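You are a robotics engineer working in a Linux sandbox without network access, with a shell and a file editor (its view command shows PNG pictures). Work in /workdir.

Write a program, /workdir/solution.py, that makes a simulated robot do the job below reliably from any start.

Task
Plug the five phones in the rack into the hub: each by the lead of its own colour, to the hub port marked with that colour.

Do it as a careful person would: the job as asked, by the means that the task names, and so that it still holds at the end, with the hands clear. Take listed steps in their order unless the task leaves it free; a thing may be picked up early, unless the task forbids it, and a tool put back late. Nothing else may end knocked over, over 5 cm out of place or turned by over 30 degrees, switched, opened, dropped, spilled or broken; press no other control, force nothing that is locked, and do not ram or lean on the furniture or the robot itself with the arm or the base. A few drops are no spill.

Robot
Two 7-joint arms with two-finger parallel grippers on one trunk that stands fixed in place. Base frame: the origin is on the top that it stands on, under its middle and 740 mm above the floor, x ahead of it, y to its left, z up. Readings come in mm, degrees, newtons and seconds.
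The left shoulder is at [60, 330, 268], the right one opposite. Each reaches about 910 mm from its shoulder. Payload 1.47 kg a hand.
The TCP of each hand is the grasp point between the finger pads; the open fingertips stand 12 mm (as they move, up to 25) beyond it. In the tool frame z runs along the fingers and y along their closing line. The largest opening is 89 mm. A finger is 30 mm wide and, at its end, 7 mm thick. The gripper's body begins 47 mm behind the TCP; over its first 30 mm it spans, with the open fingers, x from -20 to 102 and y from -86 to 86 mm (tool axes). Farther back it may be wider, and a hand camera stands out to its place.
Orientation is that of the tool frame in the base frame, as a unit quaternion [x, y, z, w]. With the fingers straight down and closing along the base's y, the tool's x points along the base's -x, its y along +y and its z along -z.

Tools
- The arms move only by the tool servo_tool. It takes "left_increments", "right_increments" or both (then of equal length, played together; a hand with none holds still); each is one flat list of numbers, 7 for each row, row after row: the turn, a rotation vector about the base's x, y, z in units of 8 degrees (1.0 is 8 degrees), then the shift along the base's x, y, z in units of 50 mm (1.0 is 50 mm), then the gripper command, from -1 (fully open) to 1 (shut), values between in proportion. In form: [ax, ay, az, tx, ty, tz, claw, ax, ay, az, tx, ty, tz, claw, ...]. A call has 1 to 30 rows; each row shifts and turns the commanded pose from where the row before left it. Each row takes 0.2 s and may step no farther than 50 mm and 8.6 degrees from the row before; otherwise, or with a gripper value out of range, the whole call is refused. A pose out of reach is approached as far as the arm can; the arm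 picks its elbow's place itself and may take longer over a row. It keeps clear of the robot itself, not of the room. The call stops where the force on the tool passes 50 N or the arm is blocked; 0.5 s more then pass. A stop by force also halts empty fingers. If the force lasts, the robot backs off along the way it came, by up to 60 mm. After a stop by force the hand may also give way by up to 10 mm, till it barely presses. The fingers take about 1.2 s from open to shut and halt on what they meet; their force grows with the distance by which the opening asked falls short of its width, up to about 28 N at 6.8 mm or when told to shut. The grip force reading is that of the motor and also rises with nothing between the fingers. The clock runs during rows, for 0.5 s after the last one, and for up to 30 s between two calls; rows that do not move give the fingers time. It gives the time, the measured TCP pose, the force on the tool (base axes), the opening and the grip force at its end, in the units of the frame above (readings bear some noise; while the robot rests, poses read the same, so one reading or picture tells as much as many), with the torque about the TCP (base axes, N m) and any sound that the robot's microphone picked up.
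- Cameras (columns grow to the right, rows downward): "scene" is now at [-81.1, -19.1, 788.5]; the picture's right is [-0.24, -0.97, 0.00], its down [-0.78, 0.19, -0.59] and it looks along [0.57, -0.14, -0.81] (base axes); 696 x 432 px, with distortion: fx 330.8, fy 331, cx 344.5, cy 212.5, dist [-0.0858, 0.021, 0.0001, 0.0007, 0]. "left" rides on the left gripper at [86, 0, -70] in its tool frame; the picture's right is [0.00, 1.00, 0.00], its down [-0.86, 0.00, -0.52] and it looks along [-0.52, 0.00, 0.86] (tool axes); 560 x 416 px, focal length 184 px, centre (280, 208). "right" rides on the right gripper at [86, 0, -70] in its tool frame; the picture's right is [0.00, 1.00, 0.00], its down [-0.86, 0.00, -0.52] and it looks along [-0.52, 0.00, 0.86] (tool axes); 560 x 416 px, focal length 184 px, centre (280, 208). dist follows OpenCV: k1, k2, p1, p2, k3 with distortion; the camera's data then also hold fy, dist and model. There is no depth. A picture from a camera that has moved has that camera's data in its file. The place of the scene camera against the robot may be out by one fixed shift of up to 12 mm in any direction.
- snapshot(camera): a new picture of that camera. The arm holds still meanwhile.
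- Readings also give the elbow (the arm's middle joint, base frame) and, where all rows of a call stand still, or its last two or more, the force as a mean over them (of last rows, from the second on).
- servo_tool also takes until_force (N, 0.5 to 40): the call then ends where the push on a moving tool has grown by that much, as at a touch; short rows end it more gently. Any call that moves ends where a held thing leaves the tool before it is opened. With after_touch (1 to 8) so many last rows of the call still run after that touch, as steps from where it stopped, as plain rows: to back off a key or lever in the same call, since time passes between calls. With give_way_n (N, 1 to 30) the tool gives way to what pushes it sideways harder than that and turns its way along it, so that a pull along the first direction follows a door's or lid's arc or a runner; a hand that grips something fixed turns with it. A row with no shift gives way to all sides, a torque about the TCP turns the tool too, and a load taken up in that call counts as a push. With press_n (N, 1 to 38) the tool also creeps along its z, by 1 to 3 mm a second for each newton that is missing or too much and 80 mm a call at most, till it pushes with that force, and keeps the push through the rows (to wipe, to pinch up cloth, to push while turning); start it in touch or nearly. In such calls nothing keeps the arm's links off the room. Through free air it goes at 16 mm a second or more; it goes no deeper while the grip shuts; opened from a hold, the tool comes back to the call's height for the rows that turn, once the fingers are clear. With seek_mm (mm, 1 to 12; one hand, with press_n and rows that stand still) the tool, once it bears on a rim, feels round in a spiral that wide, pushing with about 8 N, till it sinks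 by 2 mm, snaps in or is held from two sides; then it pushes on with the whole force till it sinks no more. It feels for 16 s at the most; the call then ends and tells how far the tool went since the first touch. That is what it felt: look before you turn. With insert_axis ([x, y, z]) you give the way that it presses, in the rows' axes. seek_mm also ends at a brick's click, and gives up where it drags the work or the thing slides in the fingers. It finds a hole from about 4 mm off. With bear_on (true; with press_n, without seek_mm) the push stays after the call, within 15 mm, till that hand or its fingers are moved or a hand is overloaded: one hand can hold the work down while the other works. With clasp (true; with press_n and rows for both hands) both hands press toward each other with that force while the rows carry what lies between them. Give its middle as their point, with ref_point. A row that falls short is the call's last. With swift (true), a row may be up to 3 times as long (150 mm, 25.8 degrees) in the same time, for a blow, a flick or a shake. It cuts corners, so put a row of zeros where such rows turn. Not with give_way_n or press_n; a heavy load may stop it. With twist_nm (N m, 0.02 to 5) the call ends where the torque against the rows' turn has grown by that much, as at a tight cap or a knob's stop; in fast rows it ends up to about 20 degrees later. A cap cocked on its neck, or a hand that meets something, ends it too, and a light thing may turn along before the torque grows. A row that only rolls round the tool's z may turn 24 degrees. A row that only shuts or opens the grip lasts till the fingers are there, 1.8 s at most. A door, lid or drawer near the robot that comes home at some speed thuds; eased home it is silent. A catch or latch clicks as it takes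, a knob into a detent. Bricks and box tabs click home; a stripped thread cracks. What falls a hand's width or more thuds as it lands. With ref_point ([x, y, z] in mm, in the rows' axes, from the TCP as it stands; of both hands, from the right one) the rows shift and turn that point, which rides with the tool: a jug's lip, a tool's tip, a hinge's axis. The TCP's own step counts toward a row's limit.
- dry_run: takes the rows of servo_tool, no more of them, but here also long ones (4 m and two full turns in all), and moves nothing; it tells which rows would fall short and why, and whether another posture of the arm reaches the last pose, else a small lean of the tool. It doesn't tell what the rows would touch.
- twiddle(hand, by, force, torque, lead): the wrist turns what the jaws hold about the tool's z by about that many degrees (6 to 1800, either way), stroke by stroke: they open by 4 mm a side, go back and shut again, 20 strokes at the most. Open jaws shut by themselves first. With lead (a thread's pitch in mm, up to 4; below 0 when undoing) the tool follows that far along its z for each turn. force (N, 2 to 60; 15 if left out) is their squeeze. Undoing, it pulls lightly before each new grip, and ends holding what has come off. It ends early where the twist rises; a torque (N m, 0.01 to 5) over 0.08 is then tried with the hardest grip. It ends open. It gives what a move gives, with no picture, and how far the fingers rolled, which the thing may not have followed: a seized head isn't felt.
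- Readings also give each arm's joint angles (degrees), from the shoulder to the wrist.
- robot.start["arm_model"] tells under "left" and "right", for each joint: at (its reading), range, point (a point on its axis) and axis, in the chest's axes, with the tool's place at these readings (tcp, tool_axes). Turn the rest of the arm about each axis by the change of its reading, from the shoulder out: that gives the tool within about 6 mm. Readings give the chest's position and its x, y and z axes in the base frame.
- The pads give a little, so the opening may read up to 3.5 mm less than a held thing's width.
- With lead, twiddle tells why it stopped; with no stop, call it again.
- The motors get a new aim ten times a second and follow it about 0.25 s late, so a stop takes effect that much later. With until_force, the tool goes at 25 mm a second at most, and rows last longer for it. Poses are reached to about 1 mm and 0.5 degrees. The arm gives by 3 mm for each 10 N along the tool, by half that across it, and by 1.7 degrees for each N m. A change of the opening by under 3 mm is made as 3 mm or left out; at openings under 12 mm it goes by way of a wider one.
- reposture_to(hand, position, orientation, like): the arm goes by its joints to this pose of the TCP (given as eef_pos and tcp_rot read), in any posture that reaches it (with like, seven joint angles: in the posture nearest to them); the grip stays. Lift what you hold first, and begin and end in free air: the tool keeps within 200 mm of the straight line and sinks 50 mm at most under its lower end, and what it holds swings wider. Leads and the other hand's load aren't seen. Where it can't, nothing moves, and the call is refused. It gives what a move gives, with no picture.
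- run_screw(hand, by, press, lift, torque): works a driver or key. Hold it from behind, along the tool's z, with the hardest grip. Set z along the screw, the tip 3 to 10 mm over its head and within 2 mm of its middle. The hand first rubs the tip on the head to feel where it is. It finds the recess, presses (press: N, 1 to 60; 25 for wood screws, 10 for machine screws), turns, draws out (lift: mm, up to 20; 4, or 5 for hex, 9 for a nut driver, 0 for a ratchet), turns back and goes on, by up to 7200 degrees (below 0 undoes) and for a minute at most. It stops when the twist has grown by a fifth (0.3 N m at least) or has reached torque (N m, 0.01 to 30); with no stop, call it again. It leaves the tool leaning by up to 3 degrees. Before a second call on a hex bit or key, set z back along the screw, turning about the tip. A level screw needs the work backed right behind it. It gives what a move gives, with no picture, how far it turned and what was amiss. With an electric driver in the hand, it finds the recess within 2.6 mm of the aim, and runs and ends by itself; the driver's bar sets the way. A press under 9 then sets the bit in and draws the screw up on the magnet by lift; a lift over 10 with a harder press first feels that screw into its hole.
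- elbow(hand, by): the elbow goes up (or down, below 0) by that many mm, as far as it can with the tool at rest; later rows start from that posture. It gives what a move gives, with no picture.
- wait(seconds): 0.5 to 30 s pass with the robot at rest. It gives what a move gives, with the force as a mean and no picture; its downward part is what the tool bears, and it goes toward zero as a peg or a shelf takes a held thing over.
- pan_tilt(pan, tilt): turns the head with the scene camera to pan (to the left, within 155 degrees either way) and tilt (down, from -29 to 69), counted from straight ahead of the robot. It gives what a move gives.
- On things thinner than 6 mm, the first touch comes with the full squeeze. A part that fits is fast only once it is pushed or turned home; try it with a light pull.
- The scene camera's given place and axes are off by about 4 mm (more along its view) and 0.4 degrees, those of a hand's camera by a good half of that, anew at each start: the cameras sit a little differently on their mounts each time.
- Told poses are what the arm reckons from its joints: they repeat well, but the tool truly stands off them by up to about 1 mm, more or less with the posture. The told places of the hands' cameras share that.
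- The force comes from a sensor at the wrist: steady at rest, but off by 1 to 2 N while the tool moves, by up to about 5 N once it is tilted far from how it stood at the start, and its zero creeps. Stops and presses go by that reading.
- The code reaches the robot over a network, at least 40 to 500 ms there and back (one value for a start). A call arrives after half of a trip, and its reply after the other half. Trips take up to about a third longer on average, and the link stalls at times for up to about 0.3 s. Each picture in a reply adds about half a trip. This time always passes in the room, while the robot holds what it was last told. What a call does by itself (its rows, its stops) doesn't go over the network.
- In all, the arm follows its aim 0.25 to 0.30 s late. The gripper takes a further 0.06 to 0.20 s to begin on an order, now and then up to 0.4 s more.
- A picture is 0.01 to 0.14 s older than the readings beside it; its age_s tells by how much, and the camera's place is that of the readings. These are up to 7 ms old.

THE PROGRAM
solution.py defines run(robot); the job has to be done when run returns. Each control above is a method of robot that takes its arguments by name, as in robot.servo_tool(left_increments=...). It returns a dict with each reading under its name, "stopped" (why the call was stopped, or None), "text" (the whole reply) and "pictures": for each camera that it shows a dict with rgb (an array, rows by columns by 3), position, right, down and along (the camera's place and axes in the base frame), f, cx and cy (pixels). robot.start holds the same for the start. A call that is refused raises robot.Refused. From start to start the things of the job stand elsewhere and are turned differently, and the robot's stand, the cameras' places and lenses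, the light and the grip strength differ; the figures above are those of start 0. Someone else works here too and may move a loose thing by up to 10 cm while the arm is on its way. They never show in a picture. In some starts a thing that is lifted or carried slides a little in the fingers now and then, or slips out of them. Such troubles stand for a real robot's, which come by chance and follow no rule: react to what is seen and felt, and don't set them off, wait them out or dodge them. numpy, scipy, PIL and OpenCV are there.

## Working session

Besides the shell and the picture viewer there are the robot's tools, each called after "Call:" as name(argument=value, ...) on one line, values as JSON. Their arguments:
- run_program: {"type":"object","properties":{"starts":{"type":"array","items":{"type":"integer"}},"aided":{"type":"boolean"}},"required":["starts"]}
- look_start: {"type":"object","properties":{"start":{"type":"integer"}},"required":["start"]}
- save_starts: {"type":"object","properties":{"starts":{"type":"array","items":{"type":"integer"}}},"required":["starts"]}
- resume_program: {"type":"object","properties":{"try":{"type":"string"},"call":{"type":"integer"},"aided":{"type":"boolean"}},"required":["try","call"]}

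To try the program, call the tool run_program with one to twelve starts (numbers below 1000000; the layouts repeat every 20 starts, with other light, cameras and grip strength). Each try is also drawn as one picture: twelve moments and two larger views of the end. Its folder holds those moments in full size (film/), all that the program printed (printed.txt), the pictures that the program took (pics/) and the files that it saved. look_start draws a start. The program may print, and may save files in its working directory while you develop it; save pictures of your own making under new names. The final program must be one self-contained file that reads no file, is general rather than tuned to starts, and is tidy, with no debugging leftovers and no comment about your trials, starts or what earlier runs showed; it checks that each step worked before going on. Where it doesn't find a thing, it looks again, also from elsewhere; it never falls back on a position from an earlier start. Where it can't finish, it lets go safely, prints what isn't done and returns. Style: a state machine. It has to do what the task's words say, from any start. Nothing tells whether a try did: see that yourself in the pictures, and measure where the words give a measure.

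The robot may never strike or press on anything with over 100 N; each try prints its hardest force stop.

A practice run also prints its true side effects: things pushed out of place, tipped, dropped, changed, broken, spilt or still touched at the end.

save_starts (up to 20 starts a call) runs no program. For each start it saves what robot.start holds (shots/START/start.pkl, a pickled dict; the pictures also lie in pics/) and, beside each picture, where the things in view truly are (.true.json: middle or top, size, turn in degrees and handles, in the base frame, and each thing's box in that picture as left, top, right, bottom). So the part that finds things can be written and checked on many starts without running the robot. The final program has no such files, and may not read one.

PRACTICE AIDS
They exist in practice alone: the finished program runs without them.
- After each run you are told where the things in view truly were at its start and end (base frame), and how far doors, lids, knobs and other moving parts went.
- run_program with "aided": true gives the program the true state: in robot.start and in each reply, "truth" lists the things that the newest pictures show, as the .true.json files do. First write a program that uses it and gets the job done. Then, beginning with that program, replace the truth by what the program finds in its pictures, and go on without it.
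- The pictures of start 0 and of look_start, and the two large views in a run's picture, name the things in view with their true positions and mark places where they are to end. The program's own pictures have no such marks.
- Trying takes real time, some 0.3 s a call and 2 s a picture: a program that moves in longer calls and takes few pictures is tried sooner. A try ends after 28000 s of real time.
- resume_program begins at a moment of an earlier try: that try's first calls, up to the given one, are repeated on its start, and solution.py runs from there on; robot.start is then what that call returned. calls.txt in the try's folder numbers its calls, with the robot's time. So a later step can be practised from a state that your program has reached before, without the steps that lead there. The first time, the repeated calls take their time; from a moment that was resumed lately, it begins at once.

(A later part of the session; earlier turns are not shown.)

```bash
mkdir -p /workdir/dev && cd /workdir && cat > dev/base.py <<'EOF'
import numpy as np, cv2, pickle
from scipy.spatial.transform import Rotation as Rot

def down(yaw, pitch=0.0, roll=0.0):
    """tool x along heading yaw (deg), fingers down; pitch>0 swings fingers toward -tool x"""
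    R = Rot.from_euler('z', yaw, degrees=True).as_matrix() @ np.diag([1., -1., -1.])
    return R @ Rot.from_euler('y', -pitch, degrees=True).as_matrix() @ Rot.from_euler('x', roll, degrees=True).as_matrix()

class Rig:
    def __init__(s, robot):
        s.r = robot; s.last = robot.start; s.grip = {'left': -1., 'right': -1.}
    def pos(s, h): return np.array(s.last[h+'_eef_pos'], float)
    def rot(s, h): return Rot.from_quat(s.last[h+'_tcp_rot']).as_matrix()
    def keep(s, rep):
        s.last = rep
        return rep
    def rows(s, h, p, R=None, grip=None, step=45., astep=8., via=None):
        p0, R0 = s.pos(h), s.rot(h)
        R = R0 if R is None else R
        if grip is not None: s.grip[h] = grip
        rv = Rot.from_matrix(R @ R0.T).as_rotvec(degrees=True)
        if via is not None and rv[2]*via < 0:
            a = np.linalg.norm(rv); rv = rv/a*(a-360)
        d = np.array(p, float)-p0
        n = max(1, int(np.ceil(max(np.linalg.norm(d)/step, np.linalg.norm(rv)/astep))))
        return [list(rv/n/8)+list(d/n/50)+[s.grip[h]]]*n
    def play(s, h, rows, **kw):
        for i in range(0, len(rows), 30):
            s.keep(s.r.servo_tool(**{h+'_increments': [float(v) for r in rows[i:i+30] for v in r]}, **kw))
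            if s.last['stopped']: print('STOP', s.last['stopped']); break
        return s.last
    def move(s, h, p, R=None, grip=None, step=45., astep=8., via=None, **kw):
        rep = s.play(h, s.rows(h, p, R, grip, step, astep, via), **kw)
        e = Rot.from_matrix((s.rot(h) if R is None else R) @ s.rot(h).T).as_rotvec(degrees=True)
        print(f"t={rep['t']:.1f} {h} at", s.pos(h), 'err', np.round(np.array(p)-s.pos(h), 1), np.round(e, 1), 'F', rep[h+'_force'], 'M', rep[h+'_moment'], 'open', rep[h+'_opening'], 'J', rep[h+'_joint angles'], list(rep.get('pictures', {})))
        return rep
    def snap(s, cam):
        rep = s.r.snapshot(camera=cam)
        return rep['pictures'][cam]
EOF
cat > dev/e1.py <<'EOF'
def run(robot):
    g = Rig(robot)
    T = {t['name']: t for t in robot.start['truth']}
    rep = g.move('left', [520, 80, 250], down(10), via=1)
    print(rep['text'])
    print(rep.keys())
    rep = robot.snapshot(camera='left'); print(rep['text']); print(rep.keys()); print(rep['truth'])
    g.move('left', [470, 75, 130], down(5)); g.snap('left')
    g.move('left', [470, 75, 110], down(5, 40)); g.snap('left')
    g.move('left', [490, 75, 70], down(5, 50)); g.snap('left')
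    g.move('left', [490, 75, 200], down(5, 0))
    g.move('right', [370, -357, 150], down(5), via=-1); g.snap('right')
    g.move('right', [370, -357, 50], down(5)); g.snap('right')
    g.move('right', [370, -357, 50], down(5,-30)); g.snap('right')
    g.move('right', [300, -357, 100], down(5))
    g.move('right', [300, -357, 100], down(185), via=1)
    g.move('right', [350, -357, 40], down(185)); g.snap('right')
    g.move('right', [350, -357, 40], down(185, 40)); g.snap('right')
    g.move('right', [350, -357, 140], down(185, 0))
    g.snap('scene')
EOF
cat dev/base.py dev/e1.py > solution.py
```

```text
(no output)
```

Call:
run_program(starts=[0], aided=true)

```text
start 0: the program ran to its end; ended at 25 s after 23 calls; force stops 0; side effects: none; picture: runs/003_start0/film.png
truly, at the start (base frame, mm): green lead middle [516.0, -419.0, 7.0]; green flat plug middle [374.0, -432.0, 9.0], turned 96.0 degrees; green small plug middle [657.0, -405.0, 9.0], turned -85.0 degrees; red lead middle [501.0, -382.0, 7.0]; red flat plug middle [644.0, -368.0, 9.0], turned -85.0 degrees; red small plug middle [360.0, -395.0, 9.0], turned 95.0 degrees; purple lead middle [508.0, -343.0, 7.0]; purple flat plug middle [365.0, -357.0, 9.0], turned 96.0 degrees; purple small plug middle [649.0, -330.0, 9.0], turned -85.0 degrees; blue lead middle [492.0, -306.0, 7.0]; blue flat plug middle [634.0, -293.0, 9.0], turned -85.0 degrees; blue small plug middle [351.0, -320.0, 9.0], turned 95.0 degrees; yellow lead middle [498.0, -268.0, 7.0]; yellow flat plug middle [355.0, -281.0, 9.0], turned 96.0 degrees; yellow small plug middle [639.0, -254.0, 9.0], turned -85.0 degrees; flashing hub middle [334.0, 61.0, 86.0], turned 95.0 degrees
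truly, at the end (base frame, mm): green lead middle [516.0, -419.0, 7.0]; green flat plug middle [374.0, -432.0, 9.0], turned 96.0 degrees; green small plug middle [657.0, -405.0, 9.0], turned -85.0 degrees; red lead middle [501.0, -382.0, 7.0]; red flat plug middle [644.0, -368.0, 9.0], turned -85.0 degrees; red small plug middle [360.0, -395.0, 9.0], turned 95.0 degrees; purple lead middle [508.0, -343.0, 7.0]; purple flat plug middle [365.0, -357.0, 9.0], turned 96.0 degrees; purple small plug middle [649.0, -330.0, 9.0], turned -85.0 degrees; blue lead middle [492.0, -306.0, 7.0]; blue flat plug middle [634.0, -293.0, 9.0], turned -85.0 degrees; blue small plug middle [351.0, -320.0, 9.0], turned 95.0 degrees; yellow lead middle [498.0, -268.0, 7.0]; yellow flat plug middle [355.0, -281.0, 9.0], turned 96.0 degrees; yellow small plug middle [639.0, -254.0, 9.0], turned -85.0 degrees; cased phone middle [374.0, 64.0, 49.0], turned 95.0 degrees
: 96.0, 'tilt': 90, 'foot_top_z': [5.0, 14.0]}, {'name': 'yellow small plug', 'centre': [639.0, -254.0, 9.0], 'size': [12.0, 8.0, 28.0], 'yaw': -85.0, 'tilt': 90, 'foot_top_z': [5.0, 13.0]}, {'name': 'cased phone', 'centre': [374.0, 64.0, 49.0], 'size': [76.0, 152.0, 14.0], 'yaw': 95.0, 'tilt': 0, 'foot_top_z': [42.0, 56.0]}]
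t=6.8 left at [469.7  74.9 130.1] err [ 0.3  0.1 -0.1] [-0.2  0.1  0.1] F [-0.6, 0.1, 0.0] M [-0.02, -0.07, -0.01] open 88.7 J [41.4, 9.6, -9.6, 122.4, 1.8, 48.1, 35.6] []
t=8.7 left at [470.2  74.  111.3] err [-0.2  1.  -1.3] [0.1 0.3 0.2] F [1.7, 0.0, -1.9] M [-0.02, 0.39, -0.02] open 88.7 J [30.0, 39.3, -9.6, 83.1, 22.1, 95.3, 19.9] []
t=10.0 left at [489.6  75.7  68.9] err [ 0.4 -0.7  1.1] [ 0.1 -0.2 -0.2] F [2.6, 0.3, -2.7] M [-0.04, 0.55, 0.0] open 88.7 J [24.3, 57.1, -7.0, 62.8, 24.6, 107.6, 20.3] []
t=12.1 left at [490.7  75.1 199.7] err [-0.7 -0.1  0.3] [-0.1  0.1 -0. ] F [0.0, -0.2, -0.3] M [0.03, 0.01, 0.0] open 88.7 J [43.5, 7.5, -13.4, 112.9, 1.9, 59.8, 34.3] []
t=15.9 right at [ 362.2 -440.1  241.8] err [  7.8  83.1 -91.8] [  0.1   0.3 -83.2] F [-0.1, 0.1, -0.4] M [-0.01, -0.03, 0.0] open 88.7 J [-148.1, -115.6, 32.3, 131.3, 70.1, 149.2, 175.4] []
t=17.5 right at [ 360.9 -440.7  241.6] err [   9.1   83.7 -191.6] [ -0.4  -0.1 -82.7] F [0.4, 0.1, 0.0] M [-0.01, 0.07, 0.01] open 88.7 J [-148.3, -115.5, 32.5, 131.0, 69.7, 149.2, 175.4] []
t=18.4 right at [ 360.9 -440.5  240.6] err [   9.1   83.5 -190.6] [ 23.  -22.2 -80.8] F [0.5, 0.0, 0.1] M [0.0, 0.07, 0.0] open 88.7 J [-148.3, -115.4, 32.8, 131.1, 69.8, 149.3, 175.3] []
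t=19.3 right at [ 360.1 -440.5  240.6] err [ -60.1   83.5 -140.6] [ -0.6   0.5 -82.2] F [0.4, 0.0, -0.1] M [0.0, 0.08, 0.0] open 88.7 J [-148.3, -115.4, 32.8, 131.3, 69.6, 149.4, 175.6] []
t=22.4 right at [ 301.5 -360.6  106.4] err [-1.5  3.6 -6.4] [-0.   0.2  3.9] F [0.2, 0.0, -0.2] M [-0.01, 0.03, 0.0] open 88.7 J [-84.2, -108.5, 68.0, 162.4, 74.8, 114.1, 112.6] []
t=23.2 right at [ 301.7 -360.7  106.6] err [ 48.3   3.7 -66.6] [0.1 0.2 4. ] F [0.2, -0.1, -0.3] M [0.01, 0.02, 0.0] open 88.7 J [-84.3, -108.5, 67.9, 162.4, 74.7, 114.1, 112.7] []
t=24.1 right at [ 301.7 -360.7  106.6] err [ 48.3   3.7 -66.6] [  2.2 -39.7   3.8] F [0.2, -0.1, -0.3] M [0.01, 0.03, 0.0] open 88.7 J [-84.3, -108.5, 67.9, 162.4, 74.7, 114.1, 112.7] []
t=25.2 right at [ 350.6 -356.9  139.8] err [-0.6 -0.1  0.2] [-0.3 -0.1 -0. ] F [-0.1, 0.1, 0.0] M [-0.02, -0.02, 0.0] open 88.7 J [-90.2, -95.3, 64.6, 151.3, 69.8, 107.0, 111.6] []
```

```bash
cd /workdir && ls runs/003_start0 runs/003_start0/pics | head -60; head -c 1800 runs/003_start0/printed.txt; cat > dev/mont.py <<'EOF'
import sys,cv2,numpy as np
out=sys.argv[1]; cols=int(sys.argv[2]); sc=float(sys.argv[3]); fs=sys.argv[4:]
ims=[cv2.imread(f) for f in fs]
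h=max(i.shape[0] for i in ims); w=max(i.shape[1] for i in ims)
o=[]
for i,f in zip(ims,fs):
    c=np.zeros((h,w,3),np.uint8); c[:i.shape[0],:i.shape[1]]=i
    c=cv2.resize(c,None,fx=sc,fy=sc,interpolation=cv2.INTER_CUBIC if sc>1 else cv2.INTER_AREA)
    cv2.putText(c,f.split('/')[-1][:-4],(3,12),0,0.4,(0,255,255),1); o.append(c)
while len(o)%cols: o.append(np.zeros_like(o[0]))
cv2.imwrite(out,np.vstack([np.hstack(o[i:i+cols]) for i in range(0,len(o),cols)]))
EOF
python3 dev/mont.py tmp/a.png 2 1.4 $(ls runs/003_start0/pics/*left.png | tail -4)
```

```text
runs/003_start0:
calls.txt
film
film.png
pics
printed.txt
solution.py

runs/003_start0/pics:
000_left.json
000_left.png
000_right.json
000_right.png
000_scene.json
000_scene.png
003_left.json
003_left.png
005_left.json
005_left.png
007_left.json
007_left.png
009_left.json
009_left.png
013_right.json
013_right.png
016_right.json
016_right.png
018_right.json
018_right.png
023_right.json
023_right.png
025_right.json
025_right.png
027_scene.json
027_scene.png
t=5.4 left at [520.7  80.3 248.6] err [-0.7 -0.3  1.4] [ 0.1 -0.3 -0.2] F [-0.2, -0.1, -0.1] M [0.01, -0.03, 0.01] open 88.7 J [39.9, 10.0, -12.5, 101.5, 2.7, 69.0, 36.7] []
t: 5.4
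left_eef_pos: [520.7, 80.3, 248.6]
left_tcp_rot: [0.996, 0.089, -0.003, 0.001]
left_force: [-0.2, -0.1, -0.1]
left_moment: [0.01, -0.03, 0.01]
left_opening: 88.7
left_gripper_force: 0.0
left_joint angles: [39.9, 10.0, -12.5, 101.5, 2.7, 69.0, 36.7]
left_elbow: [145.1, 274.1, 548.0]
right_eef_pos: [355.9, -532.7, 341.0]
right_tcp_rot: [0.001, 1.0, 0.0, 0.0]
right_force: [0.0, 0.1, 0.0]
right_moment: [-0.01, 0.0, 0.0]
right_opening: 88.7
right_gripper_force: 0.0
right_joint angles: [-55.1, -24.4, 16.3, 121.0, 6.7, 82.6, 139.0]
right_elbow: [28.9, -260.0, 556.0]
left joints allow a turn about the tool's z of: [210.0, -140.0]
chest position: [-0.1, -0.0, 268.1]
chest axes: [[1.0, 0.0, 0.0], [0.0, 1.0, 0.0], [0.0, 0.0, 1.0]]
head pan, tilt: [-13.7, 53.8]
dict_keys(['stopped', 'text', 't', 'left_eef_pos', 'left_tcp_rot', 'left_force', 'left_moment', 'left_opening', 'left_gripper_force', 'left_joint angles', 'left_elbow', 'right_eef_pos', 'right_tcp_rot', 'right_force', 'right_moment', 'right_opening', 'right_gripper_force', 'right_joint angles', 'right_elbow', "left joints allow a turn about the tool's z of", 'chest position', 'chest axes', 'head pan, tilt', 'truth', 'pictures'])
taken
dict_keys(['stopped', 'text', 'taken', 'truth', 'pictures'])
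[{'name': 'green lead', 'centre': [516.0, -419.0, 7.0], 'corners': [[637.0, -407.0, 9.0], [637.0, -407.0, 9.0], [396.0, -430.0, 9.0], [396.0, -430.0, 9.0]], 'top_z': 9.0}, {'name': 'green flat plug', 'centre': [374.0, -432.0, 9.0], 'size': [16.0, 8.0, 33.0], 'yaw': 96.0, 'tilt': 90, 'foot_top_z': [5.0, 14.0]}, {'name': 'green small plug', 'centre': [657.0, 
```

View /workdir/tmp/a.png

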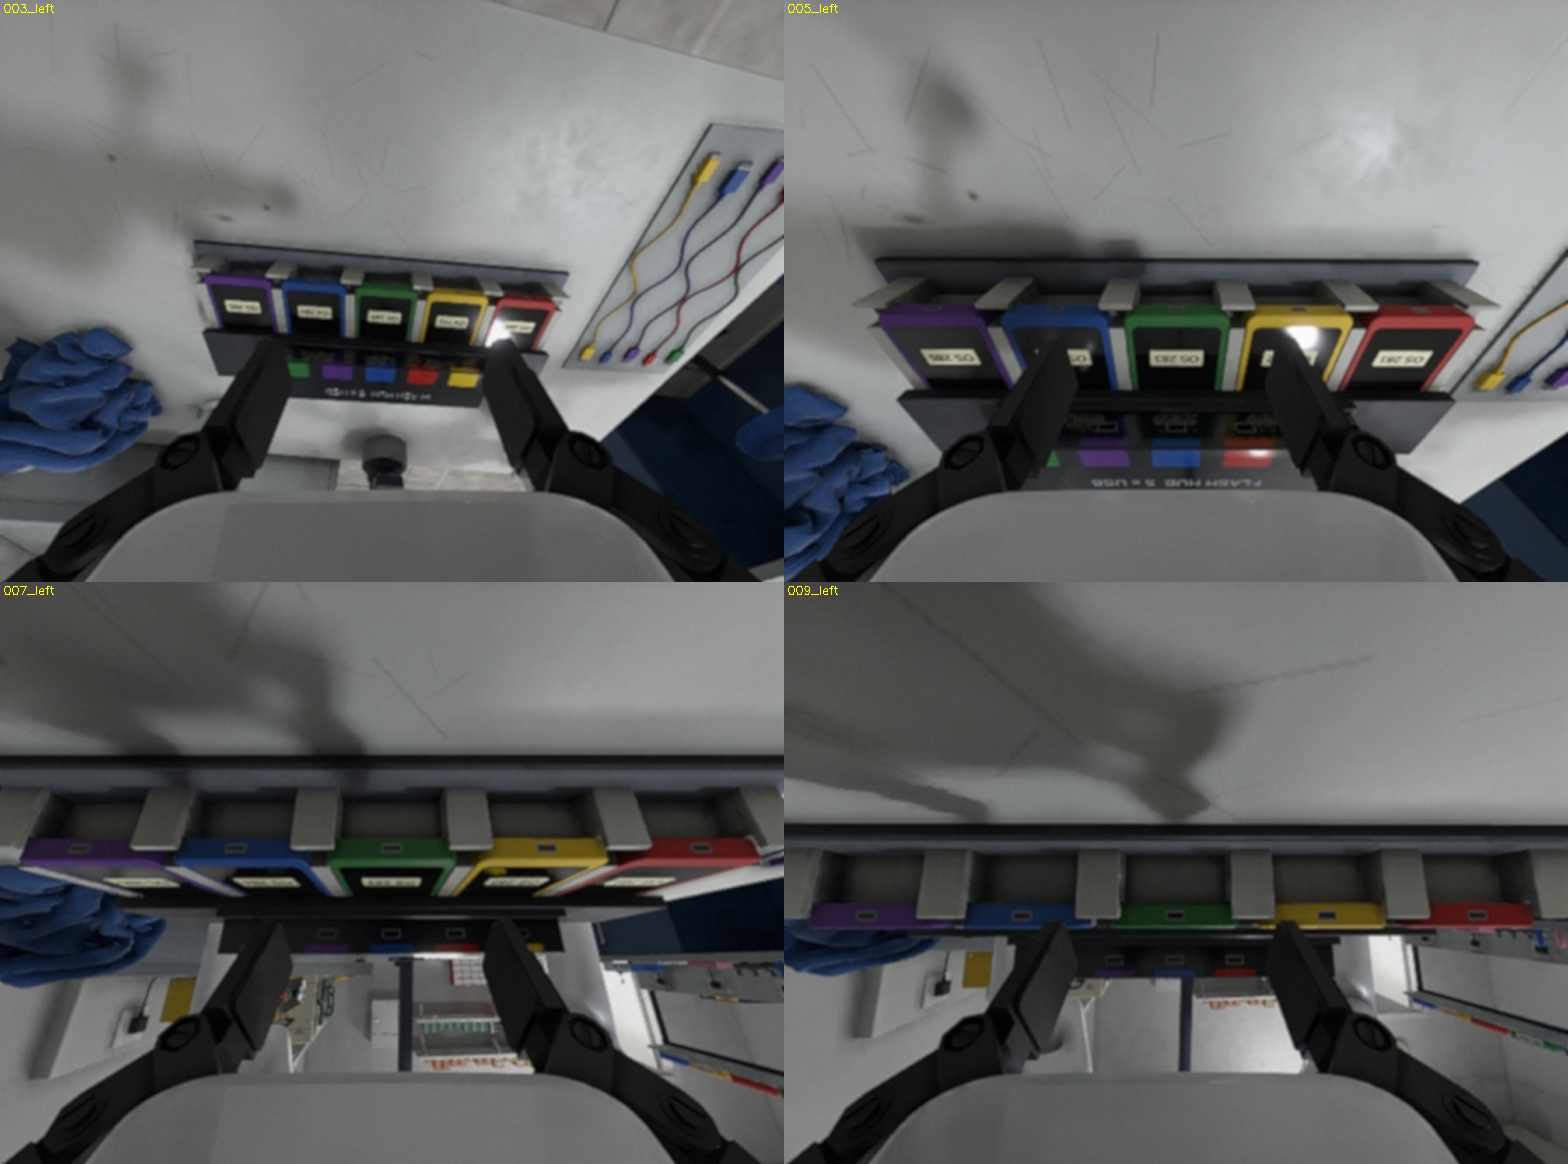

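```bash
cd /workdir && cat > dev/e2.py <<'EOF'
def run(robot):
    g = Rig(robot)
    T = {t['name']: t for t in robot.start['truth']}
    hub = np.array(T['flashing hub']['centre']); yaw = T['flashing hub']['yaw']-90
    H = lambda a, b, z: np.array([hub[0], hub[1], 0]) + Rot.from_euler('z', yaw, degrees=True).apply([a, b, z])
    g.move('left', H(150, 0, 250), down(yaw), via=1); g.snap('left')
    g.move('left', H(60, 0, 105), down(yaw)); g.snap('left')
    g.move('left', H(60, 0, 85), down(yaw)); g.snap('left')
    g.move('left', H(60, 52, 85), down(yaw)); g.snap('left')
    g.move('left', H(60, 52, 120), down(yaw))
    g.move('left', H(150, 0, 120), down(yaw))
    g.move('left', H(150, 0, 49), down(yaw)); g.snap('left')
    g.move('left', H(150, 0, 30), down(yaw)); g.snap('left')
    g.move('left', H(150, 0, 30), down(yaw), grip=0.75); robot.wait(seconds=1.5); g.snap('left')
    g.move('left', H(150, 0, 30), down(yaw), grip=1); print(robot.wait(seconds=1.5)['text']); g.snap('left')
    g.move('left', H(150, 100, 300), down(yaw), grip=-1)
    p = np.array(T['purple flat plug']['centre'])
    g.move('right', p+[10, 0, 200], down(-90), via=1)
    g.move('right', p+[10, 0, 140], down(5), via=1); g.snap('right')
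    g.move('right', p+[10, 0, 40], down(5)); g.snap('right')
    g.move('right', p+[-50, 0, 25], down(5)); g.snap('right')
    g.move('right', p+[-50, 0, 120], down(5))
    p = np.array(T['red flat plug']['centre'])
    g.move('right', p+[10, 0, 100], down(5)); g.snap('right')
    g.move('right', p+[0, 0, 30], down(5)); g.snap('right')
    g.move('right', p+[20, 0, 30], down(5, 20)); g.snap('right')
    g.move('right', p+[20, 0, 130], down(5, 0))
    g.snap('scene')
EOF
cat dev/base.py dev/e2.py > solution.py
```

```text
(no output)
```

Call:
run_program(starts=[3], aided=true)

```text
start 3: the program ran to its end; ended at 46 s after 37 calls; force stops 0; side effects: none; picture: runs/004_start3/film.png
truly, at the start (base frame, mm): green lead middle [502.0, -433.0, 7.0]; green flat plug middle [359.0, -434.0, 9.0], turned 90.0 degrees; green small plug middle [643.0, -432.0, 9.0], turned -90.0 degrees; red lead middle [490.0, -395.0, 7.0]; red flat plug middle [633.0, -394.0, 9.0], turned -90.0 degrees; red small plug middle [349.0, -396.0, 9.0], turned 90.0 degrees; purple lead middle [501.0, -357.0, 7.0]; purple flat plug middle [357.0, -358.0, 9.0], turned 90.0 degrees; purple small plug middle [642.0, -356.0, 9.0], turned -90.0 degrees; blue lead middle [488.0, -319.0, 7.0]; blue flat plug middle [631.0, -318.0, 9.0], turned -90.0 degrees; blue small plug middle [346.0, -320.0, 9.0], turned 90.0 degrees; yellow lead middle [498.0, -281.0, 7.0]; yellow flat plug middle [354.0, -282.0, 9.0], turned 90.0 degrees; yellow small plug middle [639.0, -280.0, 9.0], turned -90.0 degrees; flashing hub middle [386.0, 57.0, 86.0], turned 88.0 degrees
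truly, at the end (base frame, mm): green lead middle [502.0, -433.0, 7.0]; green flat plug middle [359.0, -434.0, 9.0], turned 90.0 degrees; green small plug middle [643.0, -432.0, 9.0], turned -90.0 degrees; red lead middle [490.0, -395.0, 7.0]; red flat plug middle [633.0, -394.0, 9.0], turned -90.0 degrees; red small plug middle [349.0, -396.0, 9.0], turned 90.0 degrees; purple lead middle [501.0, -357.0, 7.0]; purple flat plug middle [357.0, -358.0, 9.0], turned 90.0 degrees; purple small plug middle [642.0, -356.0, 9.0], turned -90.0 degrees; blue lead middle [488.0, -319.0, 7.0]; blue flat plug middle [631.0, -318.0, 9.0], turned -90.0 degrees; blue small plug middle [346.0, -320.0, 9.0], turned 90.0 degrees; yellow lead middle [498.0, -281.0, 7.0]; yellow flat plug middle [354.0, -282.0, 9.0], turned 90.0 degrees; yellow small plug middle [639.0, -280.0, 9.0], turned -90.0 degrees; lead mat middle [495.0, -357.0, 3.0], turned 90.0 degrees
eft_eef_pos: [537.4, 56.1, 29.4]
left_tcp_rot: [1.0, -0.016, 0.001, -0.003]
left_force: [4.4, 3.3, 0.3]
left_mean force: [4.25, 3.14, 0.28]
left_moment: [0.05, -0.06, -0.07]
left_opening: 0.0
left_gripper_force: 21.3
left_joint angles: [37.0, 31.5, -7.6, 109.2, 5.7, 39.6, 24.3]
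left_elbow: [222.0, 216.9, 490.9]
right_eef_pos: [365.3, -526.5, 347.2]
right_tcp_rot: [0.0, 1.0, 0.0, 0.0]
right_force: [-0.1, 0.0, 0.0]
right_mean force: [-0.08, 0.15, 0.02]
right_moment: [-0.01, -0.02, 0.0]
right_opening: 88.8
right_gripper_force: 0.0
right_joint angles: [-59.6, -24.2, 21.1, 119.1, 8.5, 83.7, 138.8]
right_elbow: [38.0, -255.1, 554.9]
chest position: [0.2, -0.1, 267.8]
chest axes: [[1.0, 0.0, 0.0], [0.0, 1.0, 0.0], [0.0, 0.0, 1.0]]
head pan, tilt: [-19.8, 52.2]
t=26.4 left at [536.1 148.9 299.9] err [3.3 2.8 0.1] [-0.  -0.2  0.2] F [-0.3, 0.0, 0.2] M [0.0, -0.03, 0.01] open 88.4 J [31.1, 6.2, -11.0, 97.8, 1.3, 76.3, 17.6] []
t=29.6 right at [ 366.9 -358.3  208.9] err [0.1 0.3 0.1] [ 0.3 -0.2  0. ] F [0.1, 0.0, 0.0] M [0.0, 0.02, 0.0] open 88.8 J [-28.3, -33.3, 20.9, 148.4, 12.3, 63.9, 73.8] []
t=32.8 right at [ 366.9 -358.1  149.4] err [ 0.1  0.1 -0.4] [-0.2 -0.5 -0. ] F [-0.3, 0.2, 0.4] M [-0.02, -0.05, 0.0] open 88.8 J [-9.0, -25.7, 3.7, 155.1, 2.2, 51.0, -12.0] []
t=34.6 right at [ 366.7 -358.8   48.9] err [0.3 0.8 0.1] [ 0.2  0.2 -0. ] F [-0.1, 0.6, 0.4] M [-0.09, -0.03, 0.0] open 88.8 J [-9.3, -8.8, 4.3, 161.8, 1.2, 26.7, -11.1] []
t=36.2 right at [ 306.9 -357.1   34. ] err [ 0.1 -0.9  0. ] [ 0.  0. -0.] F [-0.1, 0.1, -0.7] M [-0.01, -0.02, 0.01] open 88.8 J [-8.8, -17.1, 3.3, 173.4, 2.4, 23.7, -12.8] []
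t=38.0 right at [ 306.4 -358.4  128.8] err [0.6 0.4 0.2] [0.  0.  0.1] F [0.0, -0.1, -0.2] M [0.03, 0.01, -0.01] open 88.8 J [-10.1, -39.2, 4.0, 167.7, 3.2, 51.5, -14.0] []
t=40.5 right at [ 643.9 -394.4  108.4] err [-0.9  0.4  0.6] [ 0.  -0.2 -0. ] F [-0.2, 0.2, -0.5] M [-0.02, -0.03, 0.01] open 88.8 J [-9.8, 29.8, 4.2, 96.7, -2.6, 53.9, -9.6] []
t=42.1 right at [ 633.5 -394.1   40.3] err [-0.5  0.1 -1.3] [ 0.  -0.1 -0. ] F [0.1, 0.8, 0.4] M [-0.12, -0.01, 0.0] open 88.8 J [-9.7, 34.3, 3.8, 101.9, -3.1, 43.9, -9.4] []
t=43.9 right at [ 652.6 -394.5   38.4] err [0.4 0.5 0.6] [-0.2  0.6  0.1] F [-0.4, 0.2, -0.6] M [-0.04, -0.02, 0.01] open 88.8 J [-6.2, 54.4, 2.1, 64.9, -4.8, 80.0, -7.9] []
t=45.6 right at [ 652.7 -393.2  138.6] err [ 0.3 -0.8  0.4] [ 0.2 -0.4  0.1] F [0.3, -0.1, 0.0] M [0.0, 0.06, 0.0] open 88.8 J [-9.0, 29.3, 3.7, 92.1, -2.4, 59.1, -9.4] []
```

```bash
cd /workdir && grep '^t=' runs/004_start3/printed.txt | head -11 | cut -c1-150; ls runs/004_start3/pics/*.png | xargs -n1 basename | tr '\n' ' '; python3 dev/mont.py tmp/a.png 3 1 $(ls runs/004_start3/pics/*left.png | tail -8) runs/004_start3/pics/*scene.png; python3 - <<'EOF'
import cv2
a=cv2.imread('/workdir/tmp/a.png'); print(a.shape)
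EOF
python3 dev/mont.py tmp/a.png 3 1 $(ls runs/004_start3/pics/*left.png | tail -8); python3 dev/mont.py tmp/b.png 3 1 $(ls runs/004_start3/pics/*right.png | tail -6)
```

```text
t=5.3 left at [536.   50.9 249.4] err [-0.1  0.9  0.6] [ 0.2 -0.1  0.2] F [0.1, -0.5, 0.0] M [0.07, 0.01, 0.0] open 88.8 J [36.5, 15.2, -7.1, 94.4, 2.
t=7.3 left at [445.6  55.4 105.3] err [ 0.4 -0.5 -0.3] [-0.1  0.1 -0.1] F [0.0, -0.7, 0.2] M [0.09, -0.01, 0.0] open 88.8 J [39.7, 10.5, -4.2, 125.9, 
t=8.6 left at [445.7  55.4  84.7] err [ 0.3 -0.5  0.3] [-0.2  0.  -0.1] F [-0.1, 0.0, 0.3] M [-0.01, -0.01, 0.01] open 88.8 J [39.5, 13.0, -4.0, 126.5
t=10.2 left at [447.8 106.7  85. ] err [-0.   0.2  0. ] [ 0.3 -0.1 -0.2] F [-0.7, 0.0, 0.1] M [0.0, -0.12, 0.0] open 88.8 J [35.6, 8.7, -5.8, 132.5, 1
t=11.6 left at [447.2 106.5 119.9] err [0.6 0.4 0.1] [-0.3  0.   0.4] F [-0.3, 0.0, 0.0] M [0.01, -0.05, 0.0] open 88.8 J [35.8, 4.6, -5.7, 130.8, 0.2
t=13.0 left at [536.6  51.2 119.9] err [-0.7  0.6  0.1] [ 0.3 -0.  -0.2] F [0.1, 0.1, -0.2] M [0.0, 0.01, 0.01] open 88.8 J [38.2, 22.5, -8.9, 106.3, 
t=14.2 left at [536.5  52.5  49.1] err [-0.6 -0.7 -0.1] [-0.2  0.  -0.2] F [0.1, 0.3, 0.6] M [-0.05, 0.01, 0.0] open 88.8 J [37.5, 29.4, -7.8, 108.7, 
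t=15.5 left at [535.4  51.5  30.3] err [ 0.5  0.3 -0.3] [-0.2  0.  -0.2] F [0.0, 0.0, 0.5] M [0.0, 0.0, 0.0] open 88.8 J [37.4, 31.5, -7.5, 109.0, 5.8
t=17.4 left at [537.2  50.6  30.2] err [-1.3  1.2 -0.2] [0.5 0.2 0.4] F [2.5, -2.0, 0.5] M [-0.05, -0.04, 0.07] open 11.2 J [36.7, 31.5, -7.0, 109.0, 
t=21.6 left at [537.4  56.1  29.4] err [-1.5 -4.3  0.6] [-0.3  0.1 -0.2] F [4.3, 3.0, 0.2] M [0.1, -0.07, -0.06] open 0.0 J [37.0, 31.5, -7.6, 109.2, 
t=26.4 left at [536.1 148.9 299.9] err [3.3 2.8 0.1] [-0.  -0.2  0.2] F [-0.3, 0.0, 0.2] M [0.0, -0.03, 0.01] open 88.4 J [31.1, 6.2, -11.0, 97.8, 1.3
000_left.png 000_right.png 000_scene.png 003_left.png 005_left.png 007_left.png 009_left.png 014_left.png 017_left.png 020_left.png 024_left.png 029_right.png 031_right.png 034_right.png 038_right.png 040_right.png 042_right.png 045_scene.png (1728, 2088, 3)
```

View /workdir/tmp/a.png

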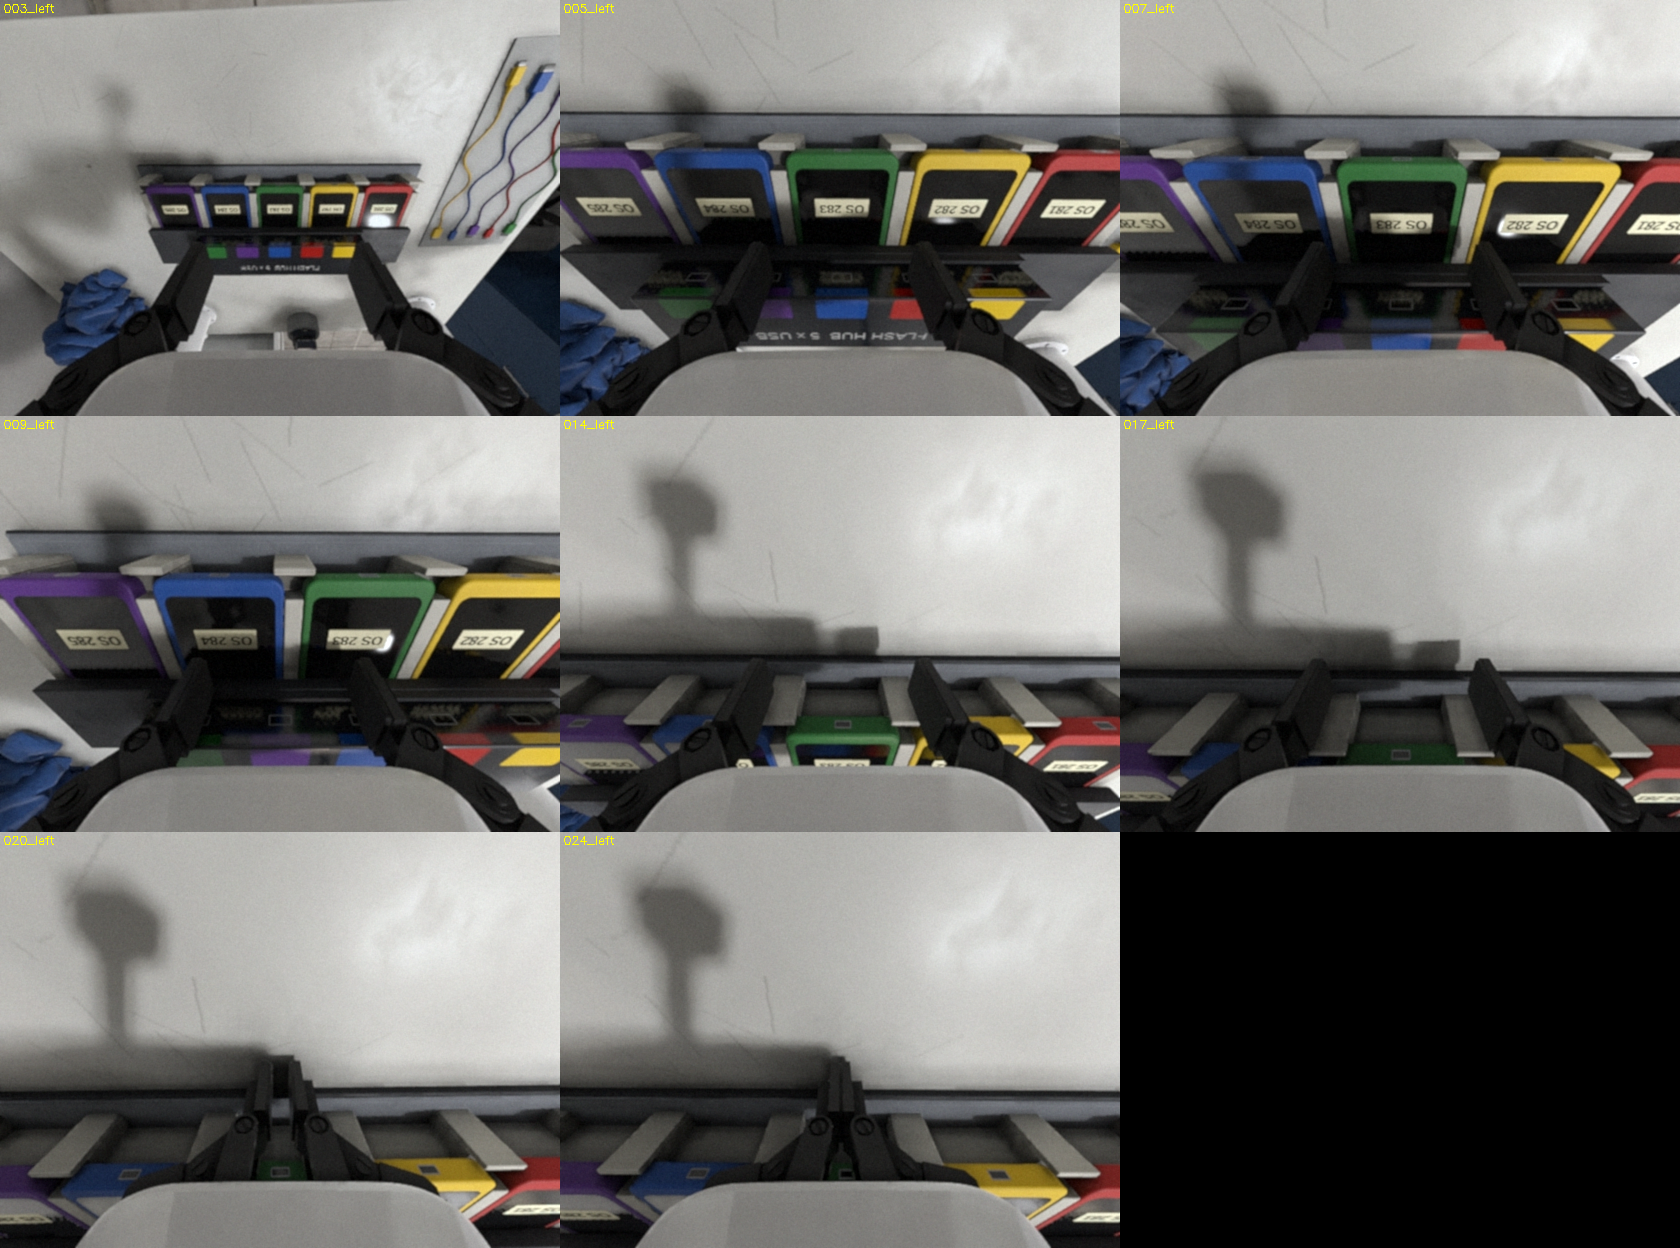

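View /workdir/tmp/b.png

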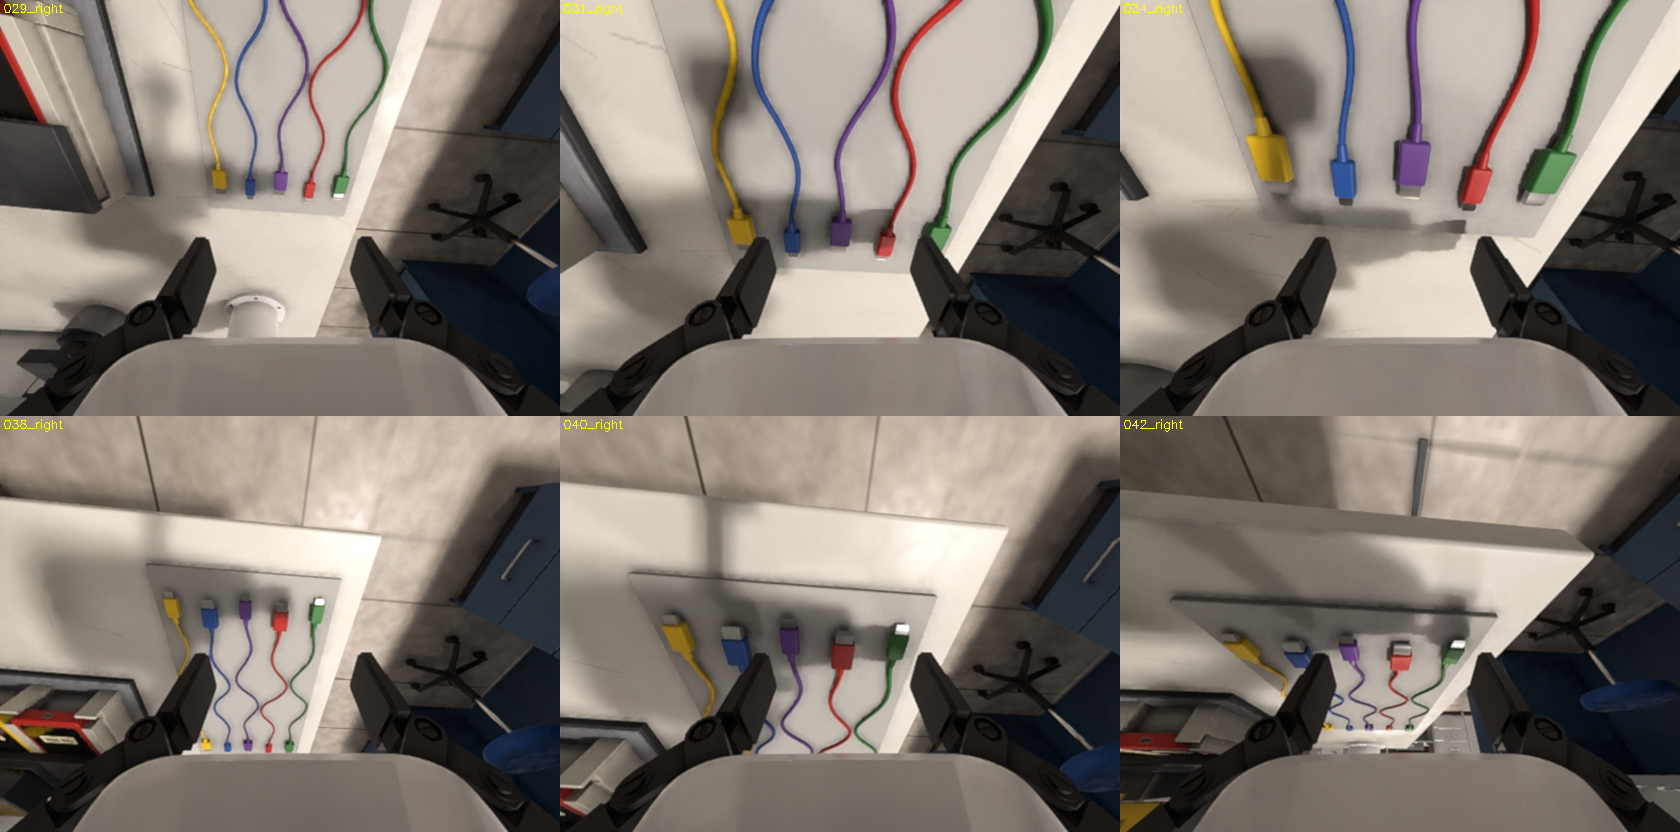

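```bash
cd /workdir && cat > dev/util.py <<'EOF'
import json,cv2,numpy as np,glob
from scipy.spatial.transform import Rotation as Rot
def load(path):
    if path.endswith('.png'): path=path[:-4]
    d=json.load(open(path+'.json'))
    for k in ('position','right','down','along'): d[k]=np.array(d[k],float)
    d['rgb']=cv2.imread(path+'.png')[:,:,::-1].copy()
    return d
def proj(c,P):
    P=np.asarray(P,float)-c['position']
    z=P@c['along']; x=P@c['right']/z; y=P@c['down']/z
    if 'dist' in c:
        k1,k2,p1,p2,k3=c['dist']; r=x*x+y*y; g=1+k1*r+k2*r*r+k3*r**3
        x,y=x*g+2*p1*x*y+p2*(r+2*x*x),y*g+p1*(r+2*y*y)+2*p2*x*y
    return np.stack([c['cx']+c['f']*x,c['cy']+c.get('fy',c['f'])*y],-1)
def ray(c,uv):
    uv=np.asarray(uv,float)
    return c['along']+((uv[...,0]-c['cx'])/c['f'])[...,None]*c['right']+((uv[...,1]-c['cy'])/c['f'])[...,None]*c['down']
def rect(c,o,eu,ev,ur,vr,s=4,grid=10,gamma=1.0):
    u=np.arange(ur[0],ur[1],1/s); v=np.arange(vr[0],vr[1],1/s)
    P=np.asarray(o,float)+u[None,:,None]*np.asarray(eu,float)+v[:,None,None]*np.asarray(ev,float)
    uv=(proj(c,P)-0.5).astype(np.float32)
    im=cv2.remap(c['rgb'],uv[...,0],uv[...,1],cv2.INTER_CUBIC)[:,:,::-1].copy()
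    im=(255*(im/255.)**gamma).astype(np.uint8)
    if grid:
        for k in range(int(np.ceil(ur[0]/grid))*grid,int(ur[1]),grid):
            x=int((k-ur[0])*s); cv2.line(im,(x,0),(x,6),(0,255,255),1)
            if k%(2*grid)==0: cv2.putText(im,str(k),(x-8,16),0,0.33,(0,255,255),1)
        for k in range(int(np.ceil(vr[0]/grid))*grid,int(vr[1]),grid):
            y=int((k-vr[0])*s); cv2.line(im,(0,y),(6,y),(0,255,255),1); cv2.putText(im,str(k),(8,y+3),0,0.33,(0,255,255),1)
    return im
EOF
python3 - <<'EOF'
import sys; sys.path.insert(0,'/workdir/dev')
from util import *
R=Rot.from_euler('z',-2,degrees=True).as_matrix(); o=np.array([386,57,0.]); ea,eb,ez=R.T
L=lambda n: load(f'/workdir/runs/004_start3/pics/{n:03d}_left')
ims=[]
ims.append(rect(L(3),o+104*ez,eb,ea,(-250,250),(-45,45),3,gamma=.7))
ims.append(rect(L(3),o+56*ez,eb,ea,(-250,250),(30,130),3,gamma=.7))
ims.append(rect(L(14),o+116*ea,eb,ez,(-250,250),(0,70),3,gamma=.7))
ims.append(rect(L(7),o+35*ea,eb,ez,(-250,250),(55,110),3,gamma=.5))
R=Rot.from_euler('z',5,degrees=True).as_matrix(); o=np.array([334,61,0.]); ea,eb,ez=R.T
L=lambda n: load(f'/workdir/runs/003_start0/pics/{n:03d}_left')
ims.append(rect(L(7),o+35*ea,eb,ez,(-250,250),(55,110),3,gamma=.5))
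ims.append(rect(L(9),o+116*ea,eb,ez,(-250,250),(0,70),3,gamma=.7))
cv2.imwrite('/workdir/tmp/a.png',np.vstack(ims))
EOF
```

```text
(no output)
```

View /workdir/tmp/a.png

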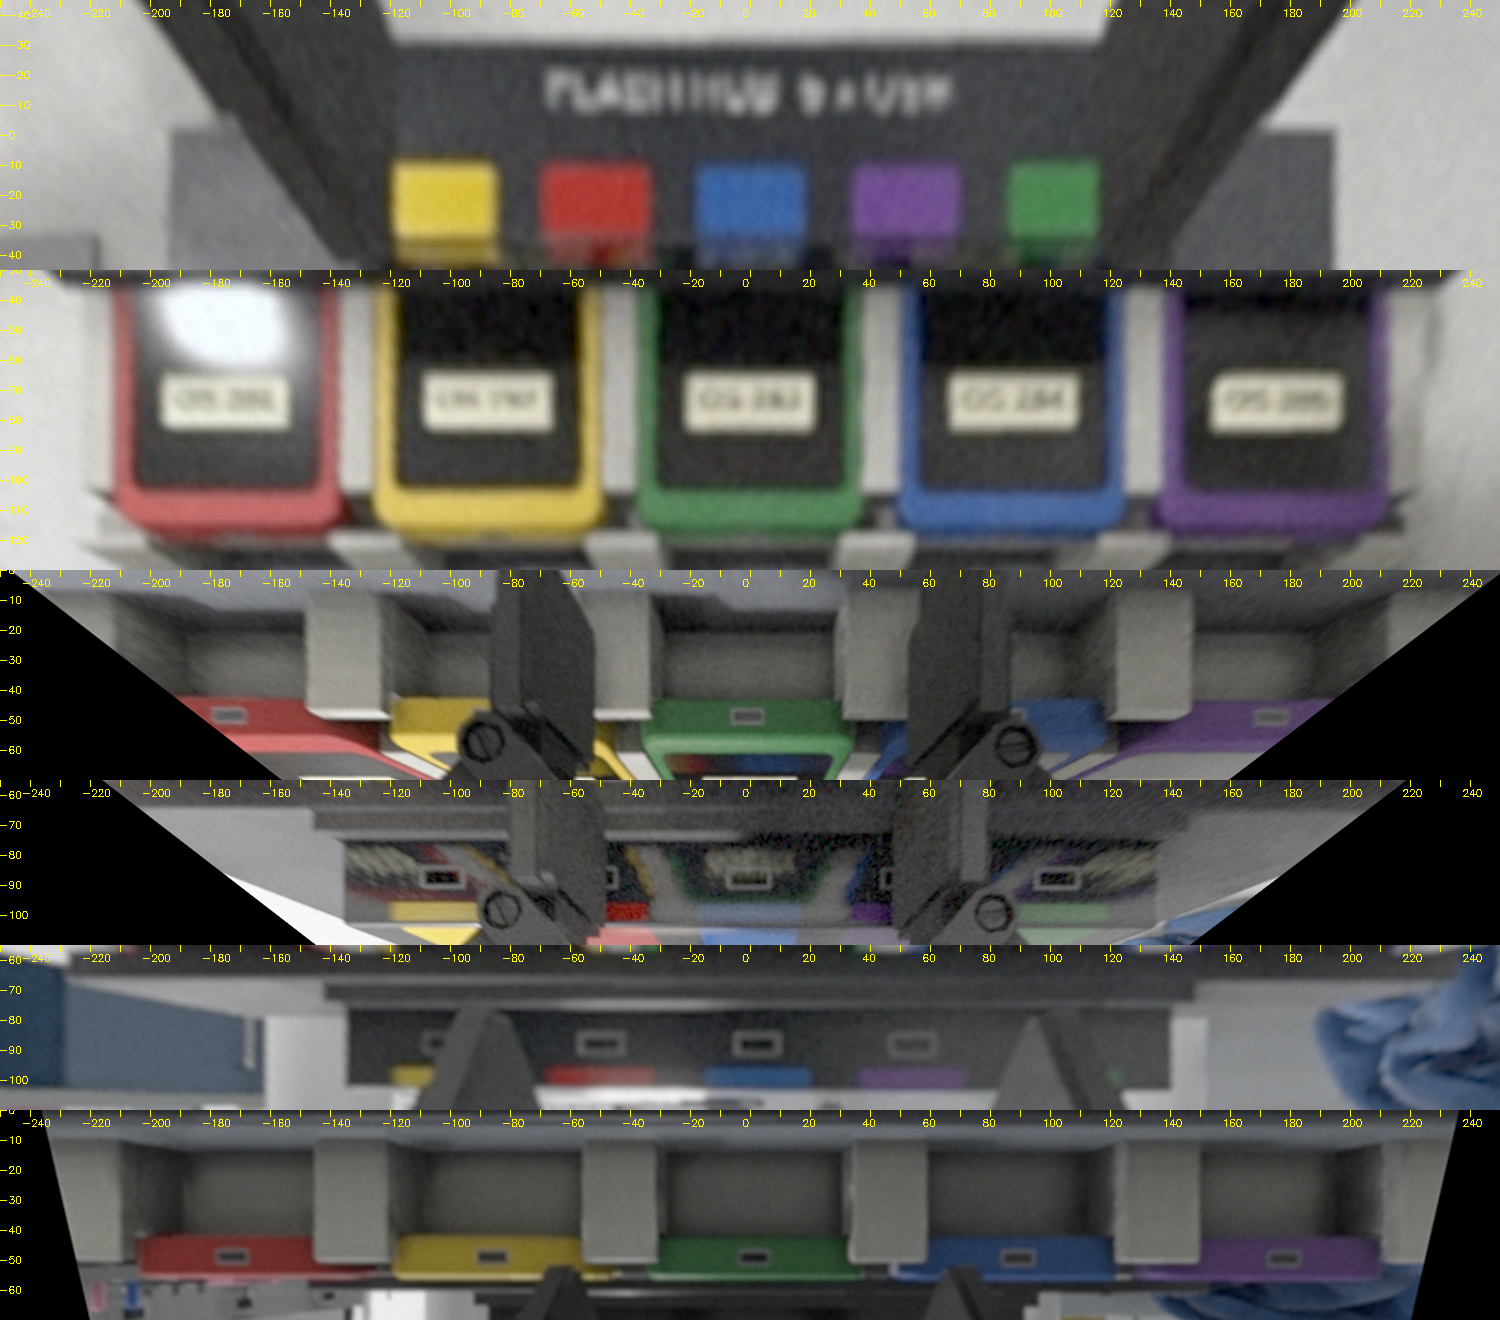

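```bash
cd /workdir && python3 - <<'EOF'
import sys; sys.path.insert(0,'/workdir/dev')
from util import *
L=lambda n: load(f'/workdir/runs/004_start3/pics/{n:03d}_right')
ims=[]
ex,ey,ez=np.eye(3)
ims.append(rect(L(34),np.array([357,-358,13.]),ey,ex,(-60,60),(-35,35),6,gamma=.8))
ims.append(rect(L(31),np.array([357,-358,13.]),ey,ex,(-60,60),(-35,35),6,gamma=.8))
ims.append(rect(L(40),np.array([633,-394,13.]),ey,ex,(-60,60),(-35,35),6,gamma=.8))
ims.append(rect(L(42),np.array([633+16.5,-394,9.]),ey,ez,(-60,60),(-35,35),6,gamma=.8))
cv2.imwrite('/workdir/tmp/a.png',np.vstack([np.hstack(ims[:2]),np.hstack(ims[2:])]))
EOF
```

```text
(no output)
```

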